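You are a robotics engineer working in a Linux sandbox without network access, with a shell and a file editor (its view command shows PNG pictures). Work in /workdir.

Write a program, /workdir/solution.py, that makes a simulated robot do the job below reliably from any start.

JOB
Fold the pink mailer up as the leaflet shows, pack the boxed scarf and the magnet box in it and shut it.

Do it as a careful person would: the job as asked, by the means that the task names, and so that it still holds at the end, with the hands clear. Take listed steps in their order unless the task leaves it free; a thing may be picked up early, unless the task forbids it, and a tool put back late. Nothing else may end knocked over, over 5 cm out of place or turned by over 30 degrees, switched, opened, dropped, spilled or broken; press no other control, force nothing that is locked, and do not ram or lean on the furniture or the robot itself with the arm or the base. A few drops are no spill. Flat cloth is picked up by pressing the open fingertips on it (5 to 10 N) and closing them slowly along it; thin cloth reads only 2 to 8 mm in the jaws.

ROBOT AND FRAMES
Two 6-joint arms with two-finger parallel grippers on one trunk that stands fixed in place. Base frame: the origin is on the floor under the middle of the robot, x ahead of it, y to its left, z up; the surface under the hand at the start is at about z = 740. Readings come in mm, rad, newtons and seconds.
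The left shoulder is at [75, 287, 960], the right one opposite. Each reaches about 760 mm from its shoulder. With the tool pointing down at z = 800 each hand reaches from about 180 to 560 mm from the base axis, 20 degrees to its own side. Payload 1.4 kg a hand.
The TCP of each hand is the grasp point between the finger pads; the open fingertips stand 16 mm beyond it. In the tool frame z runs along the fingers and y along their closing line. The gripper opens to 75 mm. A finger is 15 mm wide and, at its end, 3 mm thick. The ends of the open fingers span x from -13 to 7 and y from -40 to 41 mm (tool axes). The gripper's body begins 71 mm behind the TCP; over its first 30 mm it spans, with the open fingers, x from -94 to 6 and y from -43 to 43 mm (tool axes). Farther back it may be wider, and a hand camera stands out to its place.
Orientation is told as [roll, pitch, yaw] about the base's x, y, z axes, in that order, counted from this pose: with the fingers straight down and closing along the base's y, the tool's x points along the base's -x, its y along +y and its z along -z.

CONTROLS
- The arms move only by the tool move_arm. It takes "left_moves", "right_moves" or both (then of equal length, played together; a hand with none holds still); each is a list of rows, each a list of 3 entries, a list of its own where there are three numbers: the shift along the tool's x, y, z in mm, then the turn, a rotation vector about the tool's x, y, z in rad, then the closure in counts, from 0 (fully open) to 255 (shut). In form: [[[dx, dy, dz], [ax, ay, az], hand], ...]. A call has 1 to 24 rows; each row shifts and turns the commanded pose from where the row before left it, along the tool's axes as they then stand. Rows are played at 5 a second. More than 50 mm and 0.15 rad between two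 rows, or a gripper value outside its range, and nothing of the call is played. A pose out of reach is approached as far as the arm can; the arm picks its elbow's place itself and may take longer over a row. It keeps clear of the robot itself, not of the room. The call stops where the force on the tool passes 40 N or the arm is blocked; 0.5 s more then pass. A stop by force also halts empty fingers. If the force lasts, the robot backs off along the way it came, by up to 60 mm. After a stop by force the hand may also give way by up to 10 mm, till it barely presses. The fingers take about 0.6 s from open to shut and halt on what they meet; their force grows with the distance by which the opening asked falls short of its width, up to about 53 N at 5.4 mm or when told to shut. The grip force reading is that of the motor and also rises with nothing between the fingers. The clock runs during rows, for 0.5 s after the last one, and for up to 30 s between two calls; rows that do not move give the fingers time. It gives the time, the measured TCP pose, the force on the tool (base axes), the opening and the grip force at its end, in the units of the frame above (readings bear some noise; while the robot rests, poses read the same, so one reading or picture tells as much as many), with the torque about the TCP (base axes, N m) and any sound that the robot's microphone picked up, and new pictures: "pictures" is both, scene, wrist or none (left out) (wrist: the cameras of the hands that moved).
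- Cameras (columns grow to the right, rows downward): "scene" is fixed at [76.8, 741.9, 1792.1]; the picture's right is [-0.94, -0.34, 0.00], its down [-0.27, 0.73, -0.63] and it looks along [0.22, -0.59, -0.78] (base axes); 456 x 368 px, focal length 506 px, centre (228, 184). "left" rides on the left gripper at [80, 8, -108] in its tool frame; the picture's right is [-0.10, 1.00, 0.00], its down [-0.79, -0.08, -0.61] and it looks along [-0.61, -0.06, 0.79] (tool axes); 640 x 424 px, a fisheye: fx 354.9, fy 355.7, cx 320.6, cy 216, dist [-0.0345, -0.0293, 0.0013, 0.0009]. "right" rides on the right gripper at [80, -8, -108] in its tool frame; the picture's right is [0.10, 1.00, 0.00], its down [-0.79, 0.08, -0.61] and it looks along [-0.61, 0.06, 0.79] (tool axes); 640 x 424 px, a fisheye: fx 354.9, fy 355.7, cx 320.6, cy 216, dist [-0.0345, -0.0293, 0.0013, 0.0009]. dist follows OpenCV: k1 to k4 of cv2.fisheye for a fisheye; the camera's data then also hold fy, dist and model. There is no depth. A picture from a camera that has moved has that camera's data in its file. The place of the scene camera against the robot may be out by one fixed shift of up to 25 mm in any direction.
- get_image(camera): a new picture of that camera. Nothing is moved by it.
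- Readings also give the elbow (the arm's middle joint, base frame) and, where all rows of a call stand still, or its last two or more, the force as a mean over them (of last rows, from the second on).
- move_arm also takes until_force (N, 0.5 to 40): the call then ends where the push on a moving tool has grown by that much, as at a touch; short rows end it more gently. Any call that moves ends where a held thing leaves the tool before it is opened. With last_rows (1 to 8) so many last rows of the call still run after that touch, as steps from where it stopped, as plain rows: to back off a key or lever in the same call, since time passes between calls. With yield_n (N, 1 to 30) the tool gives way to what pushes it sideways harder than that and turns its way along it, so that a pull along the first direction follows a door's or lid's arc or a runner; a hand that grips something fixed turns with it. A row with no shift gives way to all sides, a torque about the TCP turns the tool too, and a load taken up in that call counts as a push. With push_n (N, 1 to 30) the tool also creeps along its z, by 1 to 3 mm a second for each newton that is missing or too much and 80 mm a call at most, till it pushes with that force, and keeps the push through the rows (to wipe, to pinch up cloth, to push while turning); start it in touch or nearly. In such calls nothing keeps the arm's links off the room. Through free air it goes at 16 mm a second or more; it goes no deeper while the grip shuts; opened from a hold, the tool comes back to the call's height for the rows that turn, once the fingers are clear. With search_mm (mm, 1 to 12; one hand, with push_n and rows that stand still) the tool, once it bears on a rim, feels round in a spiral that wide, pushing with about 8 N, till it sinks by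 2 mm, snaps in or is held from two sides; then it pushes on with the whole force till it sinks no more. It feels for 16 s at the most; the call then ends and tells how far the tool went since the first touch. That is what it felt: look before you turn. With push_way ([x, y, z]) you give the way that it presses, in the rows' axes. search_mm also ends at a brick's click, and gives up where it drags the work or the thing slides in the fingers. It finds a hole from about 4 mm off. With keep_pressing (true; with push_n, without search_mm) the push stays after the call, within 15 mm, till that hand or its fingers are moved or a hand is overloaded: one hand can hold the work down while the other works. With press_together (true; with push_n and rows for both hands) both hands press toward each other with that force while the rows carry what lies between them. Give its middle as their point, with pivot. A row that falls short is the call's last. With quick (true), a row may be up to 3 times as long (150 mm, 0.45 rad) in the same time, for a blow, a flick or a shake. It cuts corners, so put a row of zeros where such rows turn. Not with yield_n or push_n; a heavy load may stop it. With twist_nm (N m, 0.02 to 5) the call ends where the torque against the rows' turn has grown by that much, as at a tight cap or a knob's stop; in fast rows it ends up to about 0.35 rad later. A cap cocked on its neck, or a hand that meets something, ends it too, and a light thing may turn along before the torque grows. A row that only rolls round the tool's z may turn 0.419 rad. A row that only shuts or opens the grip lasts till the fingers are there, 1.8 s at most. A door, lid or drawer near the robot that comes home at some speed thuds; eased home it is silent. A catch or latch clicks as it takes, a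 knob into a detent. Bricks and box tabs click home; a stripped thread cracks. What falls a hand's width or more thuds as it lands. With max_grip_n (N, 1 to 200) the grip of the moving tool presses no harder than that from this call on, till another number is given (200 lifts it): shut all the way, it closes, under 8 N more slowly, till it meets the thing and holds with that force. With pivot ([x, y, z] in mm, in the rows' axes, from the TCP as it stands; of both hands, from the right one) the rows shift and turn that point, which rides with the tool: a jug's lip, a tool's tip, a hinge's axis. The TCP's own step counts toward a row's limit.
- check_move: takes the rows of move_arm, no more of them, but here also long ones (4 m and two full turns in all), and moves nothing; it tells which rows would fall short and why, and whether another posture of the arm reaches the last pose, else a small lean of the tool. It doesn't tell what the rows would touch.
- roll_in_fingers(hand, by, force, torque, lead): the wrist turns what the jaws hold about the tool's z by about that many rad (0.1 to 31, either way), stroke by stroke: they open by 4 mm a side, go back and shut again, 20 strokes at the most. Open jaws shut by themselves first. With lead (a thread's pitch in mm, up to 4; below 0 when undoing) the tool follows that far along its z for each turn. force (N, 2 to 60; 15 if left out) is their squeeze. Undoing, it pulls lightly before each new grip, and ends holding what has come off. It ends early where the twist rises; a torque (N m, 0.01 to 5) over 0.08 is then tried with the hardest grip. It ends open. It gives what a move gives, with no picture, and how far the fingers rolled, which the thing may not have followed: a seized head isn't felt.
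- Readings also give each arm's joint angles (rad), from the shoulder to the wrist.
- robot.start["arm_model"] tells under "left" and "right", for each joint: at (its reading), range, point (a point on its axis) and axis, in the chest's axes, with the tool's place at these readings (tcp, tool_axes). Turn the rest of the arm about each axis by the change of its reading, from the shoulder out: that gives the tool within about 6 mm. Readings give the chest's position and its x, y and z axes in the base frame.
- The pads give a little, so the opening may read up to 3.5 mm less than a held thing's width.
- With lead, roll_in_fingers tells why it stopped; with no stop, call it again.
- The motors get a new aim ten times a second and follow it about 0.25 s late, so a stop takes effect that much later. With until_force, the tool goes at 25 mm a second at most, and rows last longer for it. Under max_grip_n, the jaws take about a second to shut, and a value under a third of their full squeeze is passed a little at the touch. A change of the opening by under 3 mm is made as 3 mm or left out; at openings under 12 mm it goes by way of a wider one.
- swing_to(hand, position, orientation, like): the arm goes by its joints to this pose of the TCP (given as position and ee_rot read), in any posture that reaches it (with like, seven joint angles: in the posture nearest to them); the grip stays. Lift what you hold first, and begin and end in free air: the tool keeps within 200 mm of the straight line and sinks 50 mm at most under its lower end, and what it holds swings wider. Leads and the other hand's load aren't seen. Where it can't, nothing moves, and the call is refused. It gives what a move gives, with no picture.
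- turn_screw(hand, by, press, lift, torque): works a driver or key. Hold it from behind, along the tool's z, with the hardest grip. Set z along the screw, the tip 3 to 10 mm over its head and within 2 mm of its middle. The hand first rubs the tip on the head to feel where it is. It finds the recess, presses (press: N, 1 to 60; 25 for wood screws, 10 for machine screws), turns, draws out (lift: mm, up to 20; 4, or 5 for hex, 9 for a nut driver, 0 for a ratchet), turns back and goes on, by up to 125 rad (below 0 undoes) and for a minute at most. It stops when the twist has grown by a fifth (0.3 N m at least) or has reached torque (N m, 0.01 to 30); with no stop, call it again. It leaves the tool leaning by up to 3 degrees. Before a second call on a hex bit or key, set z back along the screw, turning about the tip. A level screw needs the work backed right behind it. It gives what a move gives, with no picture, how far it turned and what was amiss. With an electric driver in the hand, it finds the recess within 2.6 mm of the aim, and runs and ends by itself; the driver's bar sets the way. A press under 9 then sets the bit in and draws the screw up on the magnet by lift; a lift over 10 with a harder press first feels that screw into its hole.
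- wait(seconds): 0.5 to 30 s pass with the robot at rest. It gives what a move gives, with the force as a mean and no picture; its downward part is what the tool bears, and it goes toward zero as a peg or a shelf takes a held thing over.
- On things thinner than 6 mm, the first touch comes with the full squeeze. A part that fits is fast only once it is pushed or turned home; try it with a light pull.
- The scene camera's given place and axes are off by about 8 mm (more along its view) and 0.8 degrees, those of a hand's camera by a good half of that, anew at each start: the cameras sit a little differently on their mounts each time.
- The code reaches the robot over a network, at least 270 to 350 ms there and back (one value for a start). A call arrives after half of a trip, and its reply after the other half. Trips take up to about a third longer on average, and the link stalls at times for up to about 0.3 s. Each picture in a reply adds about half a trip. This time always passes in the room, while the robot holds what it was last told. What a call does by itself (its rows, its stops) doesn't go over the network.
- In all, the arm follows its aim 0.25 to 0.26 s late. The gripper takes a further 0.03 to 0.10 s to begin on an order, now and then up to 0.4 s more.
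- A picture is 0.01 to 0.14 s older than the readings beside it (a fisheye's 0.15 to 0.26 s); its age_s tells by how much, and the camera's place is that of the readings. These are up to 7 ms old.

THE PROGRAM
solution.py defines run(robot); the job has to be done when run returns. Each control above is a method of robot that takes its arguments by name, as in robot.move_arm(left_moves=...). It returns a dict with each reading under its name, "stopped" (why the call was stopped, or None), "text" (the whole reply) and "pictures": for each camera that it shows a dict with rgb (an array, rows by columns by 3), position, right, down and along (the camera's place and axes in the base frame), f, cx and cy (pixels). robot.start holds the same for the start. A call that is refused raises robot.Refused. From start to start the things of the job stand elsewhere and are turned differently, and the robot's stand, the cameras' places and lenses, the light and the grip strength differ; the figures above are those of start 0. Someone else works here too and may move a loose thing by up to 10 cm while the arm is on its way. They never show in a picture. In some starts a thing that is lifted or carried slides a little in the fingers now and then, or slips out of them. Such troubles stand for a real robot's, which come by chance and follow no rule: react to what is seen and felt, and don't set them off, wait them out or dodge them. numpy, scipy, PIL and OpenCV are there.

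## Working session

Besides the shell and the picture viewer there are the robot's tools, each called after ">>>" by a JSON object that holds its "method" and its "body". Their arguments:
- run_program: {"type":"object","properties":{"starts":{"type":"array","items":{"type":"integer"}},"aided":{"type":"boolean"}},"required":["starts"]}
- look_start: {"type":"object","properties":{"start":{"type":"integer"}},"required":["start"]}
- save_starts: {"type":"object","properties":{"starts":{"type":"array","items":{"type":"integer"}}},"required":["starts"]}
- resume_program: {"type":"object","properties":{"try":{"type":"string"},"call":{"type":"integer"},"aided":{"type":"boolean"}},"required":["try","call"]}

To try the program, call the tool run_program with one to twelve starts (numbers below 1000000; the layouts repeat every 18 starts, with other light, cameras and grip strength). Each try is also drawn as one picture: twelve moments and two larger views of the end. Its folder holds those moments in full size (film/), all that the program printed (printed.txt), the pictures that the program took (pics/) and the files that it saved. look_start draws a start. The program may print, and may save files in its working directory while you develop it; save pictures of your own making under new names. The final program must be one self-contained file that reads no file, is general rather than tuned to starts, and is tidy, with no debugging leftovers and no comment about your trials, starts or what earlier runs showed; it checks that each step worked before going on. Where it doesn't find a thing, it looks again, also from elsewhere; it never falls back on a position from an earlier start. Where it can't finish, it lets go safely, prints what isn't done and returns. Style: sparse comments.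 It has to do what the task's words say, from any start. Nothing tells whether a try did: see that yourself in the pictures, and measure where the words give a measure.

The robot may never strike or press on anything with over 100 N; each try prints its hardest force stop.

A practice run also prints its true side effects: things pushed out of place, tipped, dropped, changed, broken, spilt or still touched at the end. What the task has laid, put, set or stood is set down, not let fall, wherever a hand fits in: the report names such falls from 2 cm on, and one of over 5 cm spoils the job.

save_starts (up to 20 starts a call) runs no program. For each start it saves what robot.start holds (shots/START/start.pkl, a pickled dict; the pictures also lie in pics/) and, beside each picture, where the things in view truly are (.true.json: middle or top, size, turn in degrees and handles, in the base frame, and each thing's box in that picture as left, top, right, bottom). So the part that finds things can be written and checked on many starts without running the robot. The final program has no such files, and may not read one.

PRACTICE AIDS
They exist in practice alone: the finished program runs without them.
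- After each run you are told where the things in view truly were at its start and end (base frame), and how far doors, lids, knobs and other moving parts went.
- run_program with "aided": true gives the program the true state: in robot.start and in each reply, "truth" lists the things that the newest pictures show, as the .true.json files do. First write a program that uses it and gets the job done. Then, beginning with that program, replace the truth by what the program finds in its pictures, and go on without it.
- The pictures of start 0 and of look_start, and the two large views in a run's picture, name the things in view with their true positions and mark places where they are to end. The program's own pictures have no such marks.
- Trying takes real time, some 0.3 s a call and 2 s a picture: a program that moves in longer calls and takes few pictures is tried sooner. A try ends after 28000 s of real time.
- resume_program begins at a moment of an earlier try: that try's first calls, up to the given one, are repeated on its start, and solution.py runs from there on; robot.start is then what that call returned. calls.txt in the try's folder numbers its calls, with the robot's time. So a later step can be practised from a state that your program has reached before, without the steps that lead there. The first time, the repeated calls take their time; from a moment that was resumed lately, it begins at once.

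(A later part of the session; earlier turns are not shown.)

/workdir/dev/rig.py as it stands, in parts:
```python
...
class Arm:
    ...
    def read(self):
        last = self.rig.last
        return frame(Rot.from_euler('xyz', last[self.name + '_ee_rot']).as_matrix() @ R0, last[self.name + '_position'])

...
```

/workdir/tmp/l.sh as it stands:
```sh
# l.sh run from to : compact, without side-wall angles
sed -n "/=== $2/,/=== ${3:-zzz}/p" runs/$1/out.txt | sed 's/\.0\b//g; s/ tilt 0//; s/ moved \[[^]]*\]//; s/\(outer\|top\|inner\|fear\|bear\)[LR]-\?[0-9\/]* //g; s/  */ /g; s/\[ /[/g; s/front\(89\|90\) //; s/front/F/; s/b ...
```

```bash
cd /workdir && cat > tmp/st.py <<'EOF'
import re,glob,sys
for f in sorted(sum([glob.glob(f'/workdir/runs/{g}/out.txt') for g in sys.argv[1:]],[])):
    t=open(f).read(); out=[]
    secs=re.split(r'=== (\w+) call \d+ t (\d+)[^\n]*\n',t)
    for body,name,tt in zip(secs[0::3]+[''],secs[1::3]+['rest'],secs[2::3]+['']):
        c=lambda p:len(re.findall(p,body))
        s=''.join(f'{k}{n}' for k,n in (('P',c(' pried ')),('G',c(' grip tip')),('S',c(' swept ')),('N',c(' nudged ')),('R',c(' pinched ')),('w',c(' wall held')),('g',c(' gripped ')),('c',c(' clamped ')),('C',c('creased 170')),('T',c('tuck held')),('H',c(' home ')),('x',c('NOTFOUND')),('!',c('passed its limit'))) if n)
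        if s: out.append(s)
    print(f[14:26],' | '.join(out))
EOF
python tmp/st.py '043_*' '044_*'; for f in runs/04[34]_*/out.txt; do grep -E " pinched " $f | head -1 | grep -oE " (front|back)[0-9]+" | tr -d '\n'; echo -n ";"; done
```

```text
043_start20/ P1G1 | P1G2 | S2 | P1S2N3R1 | P1S1N1R1w1 | w1g1 | g1 | w2c2C2T1 | H1
043_start22/ P2G1!3 | P1G2 | S2N1 | P1S2N4R1 | P1S1R1w1 | w1g1 | g1 | w2c2C2T1 | H1
043_start23/ P1G1 | P1G2!1 | S2N1 | P1S2N4R2 | P1S1R1w1 | w1g1 | g1 | w2c2C2T1 | H1
043_start24/ P1G1 | P1G2x1!2 | S2 | P1S2N4R1 | P1S1N1R1w1 | w1g1x2
043_start25/ P1G1 | P1G2 | S2 | P1S2N4R1 | P1S1N1R1w1!1 | w1g1 | g1 | w2c2C2T1 | H1
043_start26/ P3G1!3 | P1G2!1 | S2N1 | P1S2N4R1 | P1S1N1R1w1 | w1g1 | g1 | w2c2C2T1 | H1
043_start29/ P1G1 | P1G2!2 | S2N1 | P3S2N4R1 | P1S1N1R1w1 | w1g2x1 | g1 | w6c3C2T1x5 | H1
043_start30/ P1G1 | P1G2 | S2 | P3S2N4R1 | P1S1R1w1 | g1 | g1 | w2c2C2T1 | H1
043_start32/ x5
043_start33/ P1G1 | P1G2 | S2 | P1S2N4R1 | P1R1w1!1 | w1g1 | g1 | w2c2C2T1 | H1
043_start34/ P1G1 | P1G2 | S2 | P3S2N3R1 | P1S1R1w1 | w1g1 | g1 | w2c2C2T1 | H1
043_start35/ P1G1 | P1G2!1 | S2 | P1S2N4R1 | P2S1R1w1 | g1 | g1 | w2c2C2T1 | H1
044_start24/ P1G1 | P1G2 | S2 | P2S2N4R1 | P1S1N1R1w1 | w1g1 | g1 | w2c2C2T1 | H1
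044_start32/ P1G1 | P1G2!1 | S2 | P2S2N4R1 | P1S1N1R1w1 | w1
044_start36/ P2G1!3 | P1G2!1 | S2N1 | P1S13N9R5x14!2
044_start37/ P1G1 | P1G2!2 | S2N1 | P3S2N4R1 | P1S1N1R1w1 | w1g1 | g1x1 | w2c2C2T1 | H1
044_start39/ x6
044_start41/ P1G1!1 | P1G2 | S2N1 | P2S11N6R5x13!7
044_start45/ P1G1 | P1G2 | S2N1 | P3S2N3R1 | P1S1R1w1 | w1g1 | g1 | w2c2C2T1 | H1
044_start46/ P1G1 | P1G2 | S2 | P3S2N4R1 | P1S1R2w1 | w1g1 | g1 | w2c2C2T1 | H1
044_start47/ P1G1 | P1G2 | S2 | P5S2N4R1 | P1S1N1R1w1 | w1g1x1 | g1 | w2c2C2T1 | H1
044_start48/ P1G1 | P1G2!3 | S2 | P3S2N4R1 | P1S1R1w1 | g1 | g1 | w2c2C2T1 | H1
044_start49/ P1G1 | P1G2 | S2N1 | P2S2N3R2 | P1S1R1w1 | w1g1 | g1x1 | w2c2C2T1 | H1
044_start52/ P1G1 | P1G2 | S2 | P1S2N4R1 | P2S1R1w1!1 | w1g1 | g1 | w2c2C2T1 | H1
 front86 back89; front86 back87; front86 back89; front86 back87; front85 back88; front87 back89; front86 back88; front85 back89;; front90 back88; front84 back88; front82 back88; front86 back89; front87 back88; front81 back89; front86 back89;; front80 back88; front90 back88; front87 back88; front85 back89; front87 back88; front84 back89; front85 back89;
```

```bash
cd /workdir && W=150 sh tmp/l.sh 044_start46 pack_magnets | sed 's/ F \[[^]]*\]//' | tail -42; cat runs/044_start46/printed.txt | tail; grep -A3 -B8 "RAISED" runs/044_start48/out.txt | cut -c1-130
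```

```text
 515 l look 158/189 WRONG tip [81.7 142.2 157.4] B89 wL-18 lid-13 M [388,2] 0 e[400. 2.] 0
 518 l clamped tip [57.9 105.6 123.4] o 2.4 g 26 B89 wL-5 lid-5 M [388,2] 0
 520 l w tip [25.7 76.6 130.5] o 2.4 g 27 B89 wL78 lid-6 M [387,2] 0
 524 l look 114/144 WRONG tip [13.9 125.7 162.3] B91 wL40 lid-11 M [387,3] 0 e[398. 4.] 1
 526 l look 102/116 WRONG tip [59.8 137.5 136.7] B91 wL40 lid-11 M [387,3] 0 e[398. 5.] 0
 530 l creased 100 tip [54.8 66. 128.6] o 47.1 g 0 B91 wL105 lid-14 M [388,2] -1 tilt 1
 532 l creased 170 tip [64.3 45.8 128.4] o 11.3 g 1 B91 wL163 lid-12 M [389,1] -1 tilt 1
 537 l look 212/228 WRONG tip [-6.4 191.3 118.3] B90 wL96 lid-14 M [390,1] -1 e[400. 3.] -1
 540 l look 200/203 WRONG tip [-32.9 85. 83.2] B90 wL96 lid-14 M [390,1] -1 e[398. 1.] -0
 545 l wall held tip [-32.8 85.9 45.3] o 8.8 g 52 B90 wL96 lid-14 M [390,0] -1
 550 r look 201/264 WRONG tip [1.5 187.2 117.4] B90 wL96 lid-14 M [390,0] -1 e[398. 1.] -1
 552 r look 128/164 WRONG tip [68.4 144.5 155.2] B90 wL96 lid-14 M [390,0] -1 e[400. 0.] -1
 555 r clamped tip [58.3 106.4 122.3] o 2.4 g 27 B90 wL96 lid-6 M [391,0] -1
 557 r w tip [26.4 83.4 126.7] o 2.4 g 27 B90 wR77 wL96 lid-7 M [389,-1] -2 tilt 1
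 561 r look 102/162 WRONG tip [17.5 124.9 164.7] B91 wR39 wL96 lid-11 M [390,-1] -2 e[399. -2.] -1
 563 r look 121/146 WRONG tip [52.8 142.7 126.5] B91 wR39 wL96 lid-11 M [390,-1] -2 e[401. -2.] -0
 567 r creased 100 tip [52.5 64.8 131.4] o 47.1 g 0 B91 wR107 wL96 lid-14 M [392,1] -1 tilt 1
 569 r creased 170 tip [64.7 45.1 132. ] o 10.1 g 1 B91 wR162 wL96 lid-11 M [394,3] 0
 574 r look 196/251 WRONG tip [1.8 192.5 118.9] B90 wR94 wL96 lid-13 M [394,3] 0 e[400. 2.] -0
 576 r look 56/56 WRONG tip [93.6 89.2 224.1] B90 wR94 wL96 lid-13 M [394,3] 0 e[400. 3.] -0
 578 r tuck held tip [84. 42.4 196.7] o 2.1 g 51 B90 wR94 wL96 lid-11 t-2 M [393,3] 0
 580 r tuck tip [52.4 42.7 164.4] o 2.2 g 51 B90 wR94 wL96 lid-18 t97 M [393,5] -1
 584 r look 124/151 WRONG tip [13.6 86.9 219.2] B90 wR94 wL96 lid-10 t51 M [392,3] -1 e[401. 4.] -1
=== fold_flaps call 589 t 1125 B90 wR94 wL96 lid-10 t51
 592 l look 272/310 WRONG tip [-16.4 86.5 84.2] B90 wR94 wL96 lid-10 t51 M [392,3] -1 e[401. 3.] -1
 600 l ridge tip [-10.2 87.9 61.2] o 5 g 0 B90 wR94 wL96 lid-10 t51 M [392,3] -1
 602 r look 117/130 WRONG tip [61. 13.4 222.4] B90 wR94 wL96 lid-10 t51 M [392,3] -1 e[403. -1.] -0
 606 r fork -2 82 off [2.6 -2.5 0.4] tip [43.9 -34.5 180.5] o 42.1 g 0 B90 wR94 wL96 lid-12 t94 M [392,2] -1
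 609 r fork 44 90 off [-0.1 0.2 -1.2] tip [-22.8 -31.8 116.6] o 48.6 g 0 B90 wR94 wL96 lid-5 t73 M [393,2] -1
 613 r fork 49 113 off [0.6 -1. -1.2] tip [-12.9 -33. 98.9] o 48.6 g 0 B90 wR94 wL96 lid-6 t69 M [393,2] -1
 614 l look 120/202 WRONG lid43/-6 t108/69 tip [-8.6 88. 62.8] B90 wR94 wL96 lid-6 t69 M [393,2] -1 e[402. 0.] -1
 618 r fork 49 113 off [0.5 -0.5 -0.6] tip [-10.1 -32.5 99.6] o 48.6 g 0 B90 wR94 wL96 lid-6 t66 M [393,1] -1
 619 l look 132/218 WRONG lid45/-6 t108/66 tip [-8.7 87.8 62.7] B90 wR94 wL96 lid-6 t66 M [393,1] -1 e[402. 0.] -1
 621 r fork 49 113 off [-0.7 0.3 -0. ] tip [-9.1 -31.7 100.1] o 48.6 g 0 B90 wR94 wL96 lid-6 t65 M [393,1] -1
 622 l look 126/210 WRONG lid46/-6 t108/65 B84/90 tip [-8.7 87.8 62.6] back90 wR94 wL96 lid-6 t65 M [393,1] -1 e[402. -0.] -1
 624 r fork 49 113 off [-0.2 -0. 0.7] tip [-7.6 -32. 100.8] o 48.6 g 0 B90 wR94 wL96 lid-7 t64 M [393,1] -1
 628 r fork 58 113 off [-1. 0.3 -0.5] tip [-9.9 -31.7 87.3] o 51.5 g 0 B90 wR94 wL96 lid-6 t64 M [393,0] -1
 631 r fork 69 106 off [-0.3 -0.4 -0.9] tip [-16. -32.4 79.3] o 48.6 g 0 B90 wR94 wL96 lid-5 t64 M [394,0] -1
 633 r lowered tip [-64. 0. 60.4] o 64.1 g 0 B90 wR94 wL96 lid-5 t64 M [394,0] -1
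 635 r home tip [-67.4 2.1 30.4] o 64.1 g 0 B90 wR94 wL96 lid-5 t64 M [394,0] -1
 646 r look 154/231 WRONG tip [1.3 188.9 115.5] B90 wR94 wL96 lid-5 t64 M [394,-1] -1 e[398. -3.] -1
=== shut call 648 t 1240 B90 wR94 wL96 lid-5 t64
=== pack_scarf call 442 t 845 fearL90 topL93 innerL87 outerL90 front89 bearL90 fearR90 back89 outerR90 wingL-14 topR93 innerR87 be
 444 r find magnet box [ 113.  -326.4   19.6] 84 true [ 124.7 -322.9    8. ] 83 tilt 0
 447 r find magnet box [ 118.5 -321.7   16. ] 83 true [ 124.7 -322.9    8. ] 83 tilt 0
 450 r find magnet box [ 118.2 -318.9   15.7] 84 true [ 124.7 -322.9    8. ] 83 tilt 0
 455 r gripped tip [108.3 319.5   3.9] o 44.6 g 30 F [0.4, 0.5, 8.0] fearL90 topL93 innerL87 outerL90 front89 bearL90 fearR90 back
 458 r load [0. 0. 0.] 0.00 tip [114.9 318.5  13.7] o 44.6 g 28 F [6.9, -1.2, -2.4] fearL90 topL93 innerL87 outerL90 front89 bearL
 460 r load [0. 0. 0.] 0.00 tip [  3.2 200.2  84.7] o 44.6 g 29 F [-0.1, -1.2, -2.9] fearL90 topL93 innerL87 outerL90 front89 bear
 462 r load [0. 0. 0.] 0.00 tip [ 2.3  1.  83.9] o 44.6 g 29 F [-1.6, -1.2, 1.4] fearL90 topL93 innerL87 outerL90 front89 bearL90 
=== RAISED error("OpenCV(4.12.0) /io/opencv/modules/imgproc/src/imgwarp.cpp:1703: error: (-215:Assertion failed) !_map1.empty() in
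Trying to pack the magnet box: OpenCV(4.12.0) /io/opencv/modules/imgproc/src/imgwarp.cpp:1703: error: (-215:Assertion failed) !_ma

=== WITHDRAW 463 fearL90 topL93 innerL87 outerL90 front89 bearL90 fearR90 back89 outerR90 wingL-14 topR93 innerR87 bearR90 lid-16 
```

```bash
cd /workdir; wc -l dev/*.py; cat dev/eye.py
```

```text
    63 dev/base1.py
    33 dev/cam.py
    54 dev/clear.py
   146 dev/dev.py
    15 dev/ev.py
    47 dev/exp.py
   369 dev/eye.py
     6 dev/film.py
    27 dev/fork.py
    13 dev/hdr.py
     4 dev/ids.py
   906 dev/job.py
    93 dev/kin.py
    55 dev/model.py
     8 dev/off.py
    11 dev/pics.py
    14 dev/rep.py
   296 dev/rig.py
    13 dev/sheet.py
   208 dev/sim.py
    85 dev/track0.py
     9 dev/try.py
    29 dev/var.py
    25 dev/x1.py
     5 dev/x10.py
    15 dev/x11.py
    64 dev/x2.py
    80 dev/x3.py
    89 dev/x4.py
    65 dev/x5.py
    70 dev/x6.py
    28 dev/x7.py
    47 dev/x8.py
     9 dev/x9.py
  3001 total


NAMES = list(PANELS)
SLOTS = [vec((17.6 * a, 79.3 * b, 1), (38.9 * a, 79.3 * b, 1), (38.9 * a, 83.5 * b, 1), (17.6 * a, 83.5 * b, 1))
         for a in (1, -1) for b in (1, -1)]


def rim_samples(pitch=4.5):
    """Rows of panel, x, y, outward normal, and the panel across a crease (-1 at a cut edge, -2 at a slot)."""
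    rows = []
    loops = [(name, vec(*PANELS[name][3]), 1) for name in NAMES] + [('floor', slot, -1) for slot in SLOTS]
    for name, loop, sense in loops:
        ends = np.roll(loop, -1, 0)
        turn = sense * np.sign((loop[:, 0] * ends[:, 1] - loop[:, 1] * ends[:, 0]).sum())
        near = [n for n in NAMES if name == PANELS[n][0] or n == PANELS[name][0]]
        for a, b in zip(loop, ends):
            d = b[:2] - a[:2]
            out, count = unit([d[1], -d[0]]) * turn, max(1, round(np.linalg.norm(d) / pitch))
            for k in range(count):
                p = a[:2] + d * (k + .5) / count
                across = [NAMES.index(n) for n in near if not a[2] and
                          cv2.pointPolygonTest(np.float32(PANELS[n][3])[:, :2].copy(), tuple(p + out), False) > 0]
                rows.append([NAMES.index(name), *p, *out, across[0] if across else -1 if sense > 0 else -2])
    return np.array(rows)


def half_planes():
    out = np.tile(vec(0, 0, -1), (len(NAMES), 12, 1))
    for k, name in enumerate(NAMES):
        hull = cv2.convexHull(np.float32(PANELS[name][3])[:, :2].copy())[:, 0].astype(float)
        for i, (a, b) in enumerate(zip(hull, np.roll(hull, -1, 0))):
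            n = unit([b[1] - a[1], a[0] - b[0]])
            out[k, i] = *n, -n @ a
    return out


def lineage(name):
    return [] if name == 'floor' else [name] + lineage(PANELS[name][0])


RIM, BOUNDS = rim_samples(), half_planes()
OWNER, ACROSS = RIM[:, 0].astype(int), RIM[:, 5].astype(int)
MOVES = np.array([[c in lineage(n) for c in CREASES] for n in NAMES])


def crossings(eye, points, F):
    """For each panel, how far beyond each point (mm) the sight line meets it; nan where it misses."""
    e = np.einsum('kji,kj->ki', F[:, :3, :3], eye - F[:, :3, 3]) - [0, 0, CARD / 2]
    far = np.linalg.norm(points - eye, axis=1)
    d = ((points - eye) / far[:, None]) @ F[:, :3, :3]
    t = -e[:, None, 2] / (d[..., 2] + 1e-9)
    at = e[:, None, :2] + d[..., :2] * t[..., None]
    inside = (at @ BOUNDS[:, :, :2].transpose(0, 2, 1) + BOUNDS[:, None, :, 2]).max(-1) < 0
    return np.where(inside & (t > 0), t - far, np.nan)


def strip(img, at, normal, steps):
    P = (at[:, None] + normal[:, None] * steps[:, None]).astype('float32')
    return cv2.remap(img, P[..., 0], P[..., 1], cv2.INTER_LINEAR)


class Sight:
    """Fits the camera's place and the crease angles to the mailer's edges in one picture."""

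    def __init__(self, view):
        self.view = view
        rgb = cv2.GaussianBlur(view.rgb.astype('float32'), (0, 0), .7)
        dark = (rgb.max(-1) < 80) & (rgb[..., 0] - rgb[..., 1] < 16)
        dark = cv2.morphologyEx(dark.astype('uint8'), cv2.MORPH_OPEN, np.ones((7, 7)))
        dark = cv2.dilate(dark, np.ones((7, 7)))
        dark[:3], dark[-3:], dark[:, :3], dark[:, -3:] = 1, 1, 1, 1
        r, g, b = np.moveaxis(rgb, -1, 0)
        pinkness = (r - g + np.minimum(b - g, 0)) * np.maximum(1, 320 / (r + g + 30))
        self.layers = np.dstack([pinkness, g, 1 - dark]).astype('float32')

    def outline(self, camera, angles):
        """The rim samples that should show as edges, their places and what lies behind them."""
        F = np.array(list(fold(dict(zip(CREASES, angles))).values()))
        eye, R = camera[:3, 3], F[OWNER, :3, :3]
        height = np.einsum('ki,ki->k', F[:, :3, 2], eye - F[:, :3, 3]) - CARD / 2
        local = np.c_[RIM[:, 1:3], CARD * (height[OWNER] > 0)]
        P = np.einsum('nij,nj->ni', R, local) + F[OWNER, :3, 3]
        out = np.einsum('nij,nj->ni', R[:, :, :2], RIM[:, 3:5])
        along = np.cross(out, R[:, :, 2])
        ray = P - eye
        far = np.linalg.norm(ray, axis=1)
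        side = np.cross(along, ray)
        side *= (np.sign((side * out).sum(1)) / np.linalg.norm(side, axis=1))[:, None]
        keep = (ACROSS < 0) | (height[OWNER] * height[ACROSS] < 0)
        keep &= (abs(height[OWNER]) > .1 * far) & (ray @ camera[:3, 2] > .3 * far)
        i = np.flatnonzero(keep)
        inner = crossings(eye, P[i] - .8 * out[i], F)
        inner[OWNER[i], np.arange(len(i))] = np.nan
        i = i[~(inner < 1).any(0)]
        beyond = crossings(eye, P[i] + 2.5 * side[i], F)
        clear = ~(beyond < -3).any(0)
        bare = np.isnan(beyond).all(0) | (ACROSS[i] == -2)
        faced = (ACROSS[i] == -1) & ((ray[i] * out[i]).sum(1) < -.35 * far[i])
        i, bare, faced = i[clear], bare[clear], faced[clear]
        return i, local[i], along[i], side[i], bare | faced

    def place(self, camera, angles, i, local):
        F = np.array(list(fold(dict(zip(CREASES, angles))).values()))
        P = np.einsum('nij,nj->ni', F[OWNER[i], :3, :3], local) + F[OWNER[i], :3, 3]
        return F, P, self.view.project(apply(inv(camera), P))

    def match(self, camera, angles, reach):
        i, local, along, side, pink = self.outline(camera, angles)
        _, P, at = self.place(camera, angles, i, local)
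        t, s = (self.view.project(apply(inv(camera), P + d)) - at for d in (along, side))
        n = np.c_[-t[:, 1], t[:, 0]] / (np.linalg.norm(t, axis=1)[:, None] + 1e-9)
        n *= np.sign((n * s).sum(1))[:, None]
        steps = np.arange(-reach - 1, reach + 1.01, .5)
        g = strip(self.layers, at, n, steps)
        drop = g[:, :-4] - g[:, 4:]
        edge = np.where(pink[:, None], drop[..., 0] / 14 + drop[..., 1].clip(0) / 50, np.hypot(drop[..., 0], drop[..., 1]) / 9)
        edge *= (g[:, 2:-2, 2] > .9) & (g[:, :-4, 0] > 5)
        k = np.clip((np.sqrt(np.maximum(edge, 0)) * (1 - .4 * (steps[2:-2] / reach) ** 2)).argmax(1), 1, edge.shape[1] - 2)
        lo, mid, hi = (edge[np.arange(len(i)), k + d] for d in (-1, 0, 1))
        off = steps[2:-2][k] + .5 * np.clip((hi - lo) / (2 * (2 * mid - hi - lo) + 1e-6), -.5, .5)
        shown = g[:, len(steps) // 2, 2] > .9
        return i, local, n, at + n * off[:, None], off, (mid > 1) * np.where(pink, 1, .5), shown * np.where(pink, 1, .5)

    def fit(self, camera, angles, loose, spread, reaches, guess=None):
        """loose: how far the camera may be out (mm); spread: how far each angle may be from its guess (degrees)."""
        first, guess = camera, angles if guess is None else guess
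        sigma = np.r_[[loose * .004] * 3, [loose] * 3, spread]
        for reach in reaches:
            i, local, n, found, _, weight, _ = self.match(camera, angles, reach)
            for _ in range(3):
                F, P, at = self.place(camera, angles, i, local)
                r = ((at - found) * n).sum(1)
                grad = np.stack([((self.view.project(apply(inv(camera), P + d)) - at) * n).sum(1)
                                 for d in np.eye(3) * .1], 1) * 10
                axes = np.array([F[k + 1, :3, :3] @ [*PANELS[c][2], 0] for k, c in enumerate(CREASES)])
                hinges = np.array([apply(F[k + 1], [*PANELS[c][1], CARD / 2]) for k, c in enumerate(CREASES)])
                bend = np.cross(P, grad) @ axes.T - grad @ np.cross(axes, hinges).T
                J = np.c_[-np.cross(P - camera[:3, 3], grad), -grad, np.radians(bend) * MOVES[OWNER[i]]]
                w = weight / (1 + (r / (reach / 5)) ** 2) / (reach / 2) ** 2
                error = np.r_[rv(camera[:3, :3] @ first[:3, :3].T), camera[:3, 3] - first[:3, 3], angles - guess]
                H = J.T @ (J * w[:, None]) + np.diag(sigma ** -2)
                x = np.linalg.solve(H, -J.T @ (r * w) - error / sigma ** 2)
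                camera, angles = frame(rm(x[:3]) @ camera[:3, :3], camera[:3, 3] + x[3:6]), angles + x[6:]
        i, _, _, _, off, weight, shown = self.match(camera, angles, 3)
        hits = weight * (abs(off) < 1.3)
        return dict(camera=camera, angles=angles, doubt=np.sqrt(np.diag(np.linalg.inv(H)))[6:],
                    hits=np.bincount(OWNER[i], hits, len(NAMES)), shown=np.bincount(OWNER[i], shown, len(NAMES)))

    def score(self, camera, angles, near=2.5):
        *_, off, weight, shown = self.match(camera, angles, 5)
        return 1.6 * weight @ (1 - (off / near) ** 2 / 2).clip(0) - .6 * shown.sum()

    def read(self, camera, guess, loose, spread):
        """Fit the mailer, trying each uncertain crease over its whole range."""
        fit = self.fit(camera, guess, loose, spread.clip(0, 8), (30, 20, 12, 8, 5))
        camera, angles = fit['camera'], fit['angles']
        for k in np.flatnonzero(spread > 5):
            trials = np.tile(angles, (1 + round(spread[k] * 1.6), 1))
            trials[1:, k] = guess[k] + spread[k] * np.linspace(-2.4, 2.4, len(trials) - 1)
            angles = max(trials, key=lambda a: self.score(camera, a) - ((a[k] - guess[k]) / spread[k]) ** 2)
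        fit = self.fit(camera, angles, loose, spread, (8, 5, 3, 3), guess)
        return {**fit, 'score': self.score(fit['camera'], fit['angles'], 1.5)}


def nominal_lens(s):
    along = unit([-.6088, -.0596 * s, .7911])
    right = unit([-.0975 * s, .9952, 0])
    right = unit(right - along * (right @ along))
    return frame(np.c_[right, np.cross(along, right), along], [80, 7.8 * s + 1, -107.5])


def finger_outline(opening):
    corners = vec((9.1, 21.6, -58), (9.1, 21.4, -52), (9.1, 6, -15.2), (9.1, 1.44, 10.75), (9.1, -.9, 10.75),
                  (-2.9, -.9, 10.75), (-32.8, .15, -25))
    rows = []
    for s in (1, -1):
        V = (corners + [0, opening / 2, 0]) * [1, s, 1]
        for a, b, n in zip(V, V[1:], (3, 14, 10, 1, 4, 14) if opening > 30 else (3, 14, 10, 1)):
            rows += [np.r_[a + (b - a) * (k + 1) / (n + 1), unit(b - a) * s] for k in range(n)]
    return np.array(rows)


def find_lens(s, shots):
    """The camera's place on the gripper, from the fingers' outline in (picture, opening) pairs."""
    base = nominal_lens(s)

    def lens(x):
        return frame(rm(x[:3] * .002) @ base[:3, :3], base[:3, 3] + x[3:])

    def shown(view, rows, x):
        at = view.project(apply(inv(lens(x)), rows[:, :3]))
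        t = view.project(apply(inv(lens(x)), rows[:, :3] + rows[:, 3:])) - at
        n = np.c_[-t[:, 1], t[:, 0]] / np.linalg.norm(t, axis=1)[:, None]
        return at + n * .55, n

    def misfit(x, matches):
        return np.concatenate([((shown(view, rows, x)[0] - found) * n).sum(1) * good
                               for view, rows, found, n, good in matches] + [x * .25])

    x = np.zeros(6)
    for reach in (26, 14, 8, 5, 3):
        matches, steps = [], np.arange(-reach, reach + .01, .25)
        for view, opening in shots:
            rows = finger_outline(opening)
            at, n = shown(view, rows, x)
            g = strip(cv2.GaussianBlur(view.rgb.astype('float32'), (0, 0), .7), at, n, steps)
            rise = g[:, 6:] - g[:, :-6]
            edge = np.linalg.norm(rise, axis=-1) * (rise.sum(-1) > 0)
            matches.append((view, rows, at + n * steps[3:-3][edge.argmax(1)][:, None], n, edge.max(1) > 20))
        x = least_squares(misfit, x, loss='soft_l1', f_scale=reach / 8, args=(matches,)).x
    return lens(x)


def hull_mask(view, lens, solids):
    """1 where these convex solids, each given by its corners in the tool's frame, show in the hand's camera."""
    mask = np.zeros(view.rgb.shape[:2], 'uint8')
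    for V in solids:
        at = view.project(apply(inv(lens), (V[:, None] + V).reshape(-1, 3) / 2))
        cv2.fillConvexPoly(mask, cv2.convexHull(at.round().astype('int32')), 1)
    return cv2.dilate(mask, np.ones((5, 5)))


def gripper_mask(view, lens, opening):
    finger = vec((9.5, -1, 13), (9.5, 2, 13), (-4, -1, 13), (-4, 2, 13), (9.5, -1, -20), (9.5, 7, -20), (-38, -1, -20),
                 (-38, 7, -20), (9.5, -1, -58), (9.5, 22, -52), (-97, -1, -50), (-97, 22, -50))
    body = vec(*[(x, y, z) for x in (-95, 8) for y in (-47, 47) for z in (-62, -85)])
    fingers = [(half + [0, opening / 2, 0]) * [1, s, 1] for s in (1, -1) for half in (finger[:8], finger[4:])]
    return hull_mask(view, lens, [body, *fingers])


def is_pink(rgb):
    r, g, b = np.moveaxis(np.asarray(rgb, 'float32'), -1, 0)
    reddish = (r - g > np.minimum(.12 * g + 3, 11 + (255 - r) / 2)) & (r > 70) & (r + 3 > b)
    return reddish & ((r * b > 1.1 * g * g) | (b >= g - (r - 240).clip(0)))


def spot(view, camera, hidden, size, around, reach):
    """The place of a box's top face within reach of a point at its height, and how well each of its edges shows."""
    layers = np.dstack([cv2.GaussianBlur(view.rgb.astype('float32'), (0, 0), .8), 1 - hidden]).astype('float32')
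    to_camera, pitch = inv(camera), 2.0

    def sample(P):
        at = view.project(apply(to_camera, P)).astype('float32')
        return cv2.remap(layers, at[..., 0], at[..., 1], cv2.INTER_LINEAR)

    def step(inside, outside):
        rise = ((inside - outside)[..., :3] / (inside[..., :3] + 30)).max(-1)
        known = np.minimum(inside[..., 3], outside[..., 3]) > .9
        return np.float32(known * (np.clip(rise / .08, 0, 1) - is_pink(inside[..., :3]) - .5))

    half = [round(s / 2 / pitch) for s in size[:2]]
    n = int(reach / pitch) + half[0]
    grid, best = np.mgrid[-n:n + 1, -n:n + 1, :1][..., 0].transpose(1, 2, 0) * pitch, (-9,)
    for yaw in range(0, 180, 6):
        P = grid @ rz(yaw).T + around
        plan, sides = sample(P), []
        for axis in (0, 1):
            window = (2 * half[1] - 2, 1) if axis == 0 else (1, 2 * half[0] - 2)
            for s in (1, -1):
                edge = step(np.roll(plan, 2 * s, axis), np.roll(plan, -2 * s, axis))
                sides.append(np.roll(cv2.blur(edge, window), -s * half[axis], axis))
        score = cv2.blur(np.mean(sides, 0) + np.min(sides, 0), (3, 3)) - 9 * (np.linalg.norm(grid, axis=-1) > reach)
        k = np.unravel_index(score.argmax(), score.shape)
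        best = max(best, (score[k], yaw, *P[k]))
    t = np.linspace(-.9, .9, 14)
    rim = np.array([np.r_[a * size[0] / 2, b * size[1] / 2, 0, normal] for s in (1, -1) for u in t
                    for a, b, normal in ((s, u, (s, 0, 0)), (u, s, (0, s, 0)))])

    def place(x):
        return frame(rz(x[0]), x[1:])

    def profile(x, steps):
        return sample(apply(place(x), rim[:, None, :3] + rim[:, None, 3:] * steps[:, None]))

    def misfit(x, found, weight):
        d = (found - camera[:3, 3]) @ place(x)[:3, :3]
        eye = apply(inv(place(x)), camera[:3, 3])
        off = ((eye - d * eye[2] / d[:, 2:] - rim[:, :3]) * rim[:, 3:]).sum(1)
        return np.r_[off * weight, (x[3] - around[2]) / 4]

    x = vec(*best[1:])
    for width in (7, 4, 3):
        steps = np.arange(-width - 1, width + 1.1, .5)
        g = profile(x, steps)
        rise = ((g[:, :-4] - g[:, 4:])[..., :3] / (g[:, :-4, :3] + 30)).max(-1)
        rise *= np.minimum(g[:, :-4, 3], g[:, 4:, 3]) > .9
        found = apply(place(x), rim[:, :3] + rim[:, 3:] * steps[2:-2][rise.argmax(1), None])
        x = least_squares(misfit, x, loss='cauchy', f_scale=width / 4, args=(found, rise.max(1) > .03)).x
    sides = step(*profile(x, vec(-2.5, 2.5)).transpose(1, 0, 2)).reshape(2, -1, 2).mean(1)
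    return place(x), np.sort(sides.ravel())


def slippage(before, after, lens, hidden, top, size):
    """The move of a held box in its own frame between two pictures, told by the print on its top."""
    def detail(view):
        gray = view.rgb.astype('float32').mean(-1) + 20
        return (cv2.GaussianBlur(gray, (0, 0), 2) / cv2.GaussianBlur(gray, (0, 0), 7) - 1).clip(-.1, .1) * (1 - hidden)

    def plan(image, move, extra):
        x, y = size[1] // 2 - 6, size[0] // 2 - 8 + extra
        P = np.mgrid[-x:x + 1, -y:y + 1, :1][..., 0].transpose(1, 2, 0)
        at = before.project(apply(inv(lens) @ top @ move, P)).astype('float32')
        return cv2.remap(image, at[..., 0], at[..., 1], cv2.INTER_LINEAR)

    pattern, image, best = plan(detail(before), np.eye(4), 0), detail(after), (.4, np.eye(4))
    for move in [frame(rx(pitch), UP * up) for pitch in range(-36, 37, 3) for up in range(-18, 11, 2)]:
        likeness = cv2.matchTemplate(plan(image, move, 45), pattern, cv2.TM_CCOEFF_NORMED)[0]
        if likeness.max() > best[0]:
            best = likeness.max(), move @ frame(p=(0, likeness.argmax() - 45, 0))
    return best[1]


def silhouette(angles):
    """Points round each panel of the mailer at these crease angles."""
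    F = fold(angles)
    loops = [np.array(PANELS[n][3])[:, :2] for n in NAMES]
    loops = [np.c_[np.stack([a, (a + np.roll(a, -1, 0)) / 2], 1).reshape(-1, 2), np.full(2 * len(a), CARD / 2)] for a in loops]
    return np.vstack([apply(F[n], a) for n, a in zip(NAMES, loops)]), np.cumsum([len(a) for a in loops])[:-1]


class Shade:
    """Compares the mailer's silhouette with the pink in a picture, taken from this place in the mailer's frame."""

    def __init__(self, view, camera, hidden=0):
        self.view, self.camera, self.shrink = view, camera, 2 if view.dist is None else 4
        pink, dark = is_pink(view.rgb), view.rgb.max(-1) < 75
        vote = np.float32((1 - hidden) * np.where(pink, 1, np.where(dark, 0, -1)))
        self.vote = cv2.resize(vote, None, fx=1 / self.shrink, fy=1 / self.shrink, interpolation=cv2.INTER_AREA)
        self.total = float(self.vote.clip(0).sum()) + 200

    def share(self, move, shape):
        at = (self.view.project(apply(inv(self.camera) @ move, shape[0])) + .5) / self.shrink - .5
        mask = np.zeros(self.vote.shape, 'uint8')
        for loop in np.split((at.clip(-999, 999) * 8).astype('int32'), shape[1]):
            cv2.fillPoly(mask, [loop], 1, shift=3)
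        return float(self.vote[mask > 0].sum()) / self.total


def seek(shades, angles, reach, turns):
    """The move of the mailer on the table that suits these pictures best, and the share of their pink it explains."""
    shape = silhouette(angles)

    def move(x):
        return frame(rz(x[2]), [x[0], x[1], 0])

    def score(x):
        return np.mean([shade.share(move(x), shape) for shade in shades])

    def climb(x):
        for size in (12, 12, 12, 6, 6, 6, 3, 3, 3, 1.5, 1.5):
            x = max(x + size * np.r_[np.zeros((1, 3)), np.diag([1, 1, .4]), -np.diag([1, 1, .4])], key=score)
        return x

    shifts = np.linspace(-reach, reach, 1 + 2 * round(reach / 30))
    coarse = sorted((vec(x, y, turn) for x in shifts for y in shifts for turn in turns), key=score)
    x = max(map(climb, coarse[-4:]), key=score)
    return move(x), score(x)


def perceive(view, hidden, camera, guess, loose, spread):
    """The best reading of a picture: from the expected place or, if that suits badly, from the silhouette's."""
    sight = Sight(view)
    fit = sight.read(camera, guess, loose, spread)
    if loose > 10 or fit['hits'].sum() < .7 * fit['shown'].sum():
        move, _ = seek([Shade(view, camera, hidden)], dict(zip(CREASES, guess)), 60, (-24, -12, 0, 12, 24))
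        other = sight.read(inv(move) @ camera, guess, 8, spread)
        if other['score'] > fit['score'] + 4 + np.linalg.norm(move[:2, 3]) / loose:
            return other
    return fit
```

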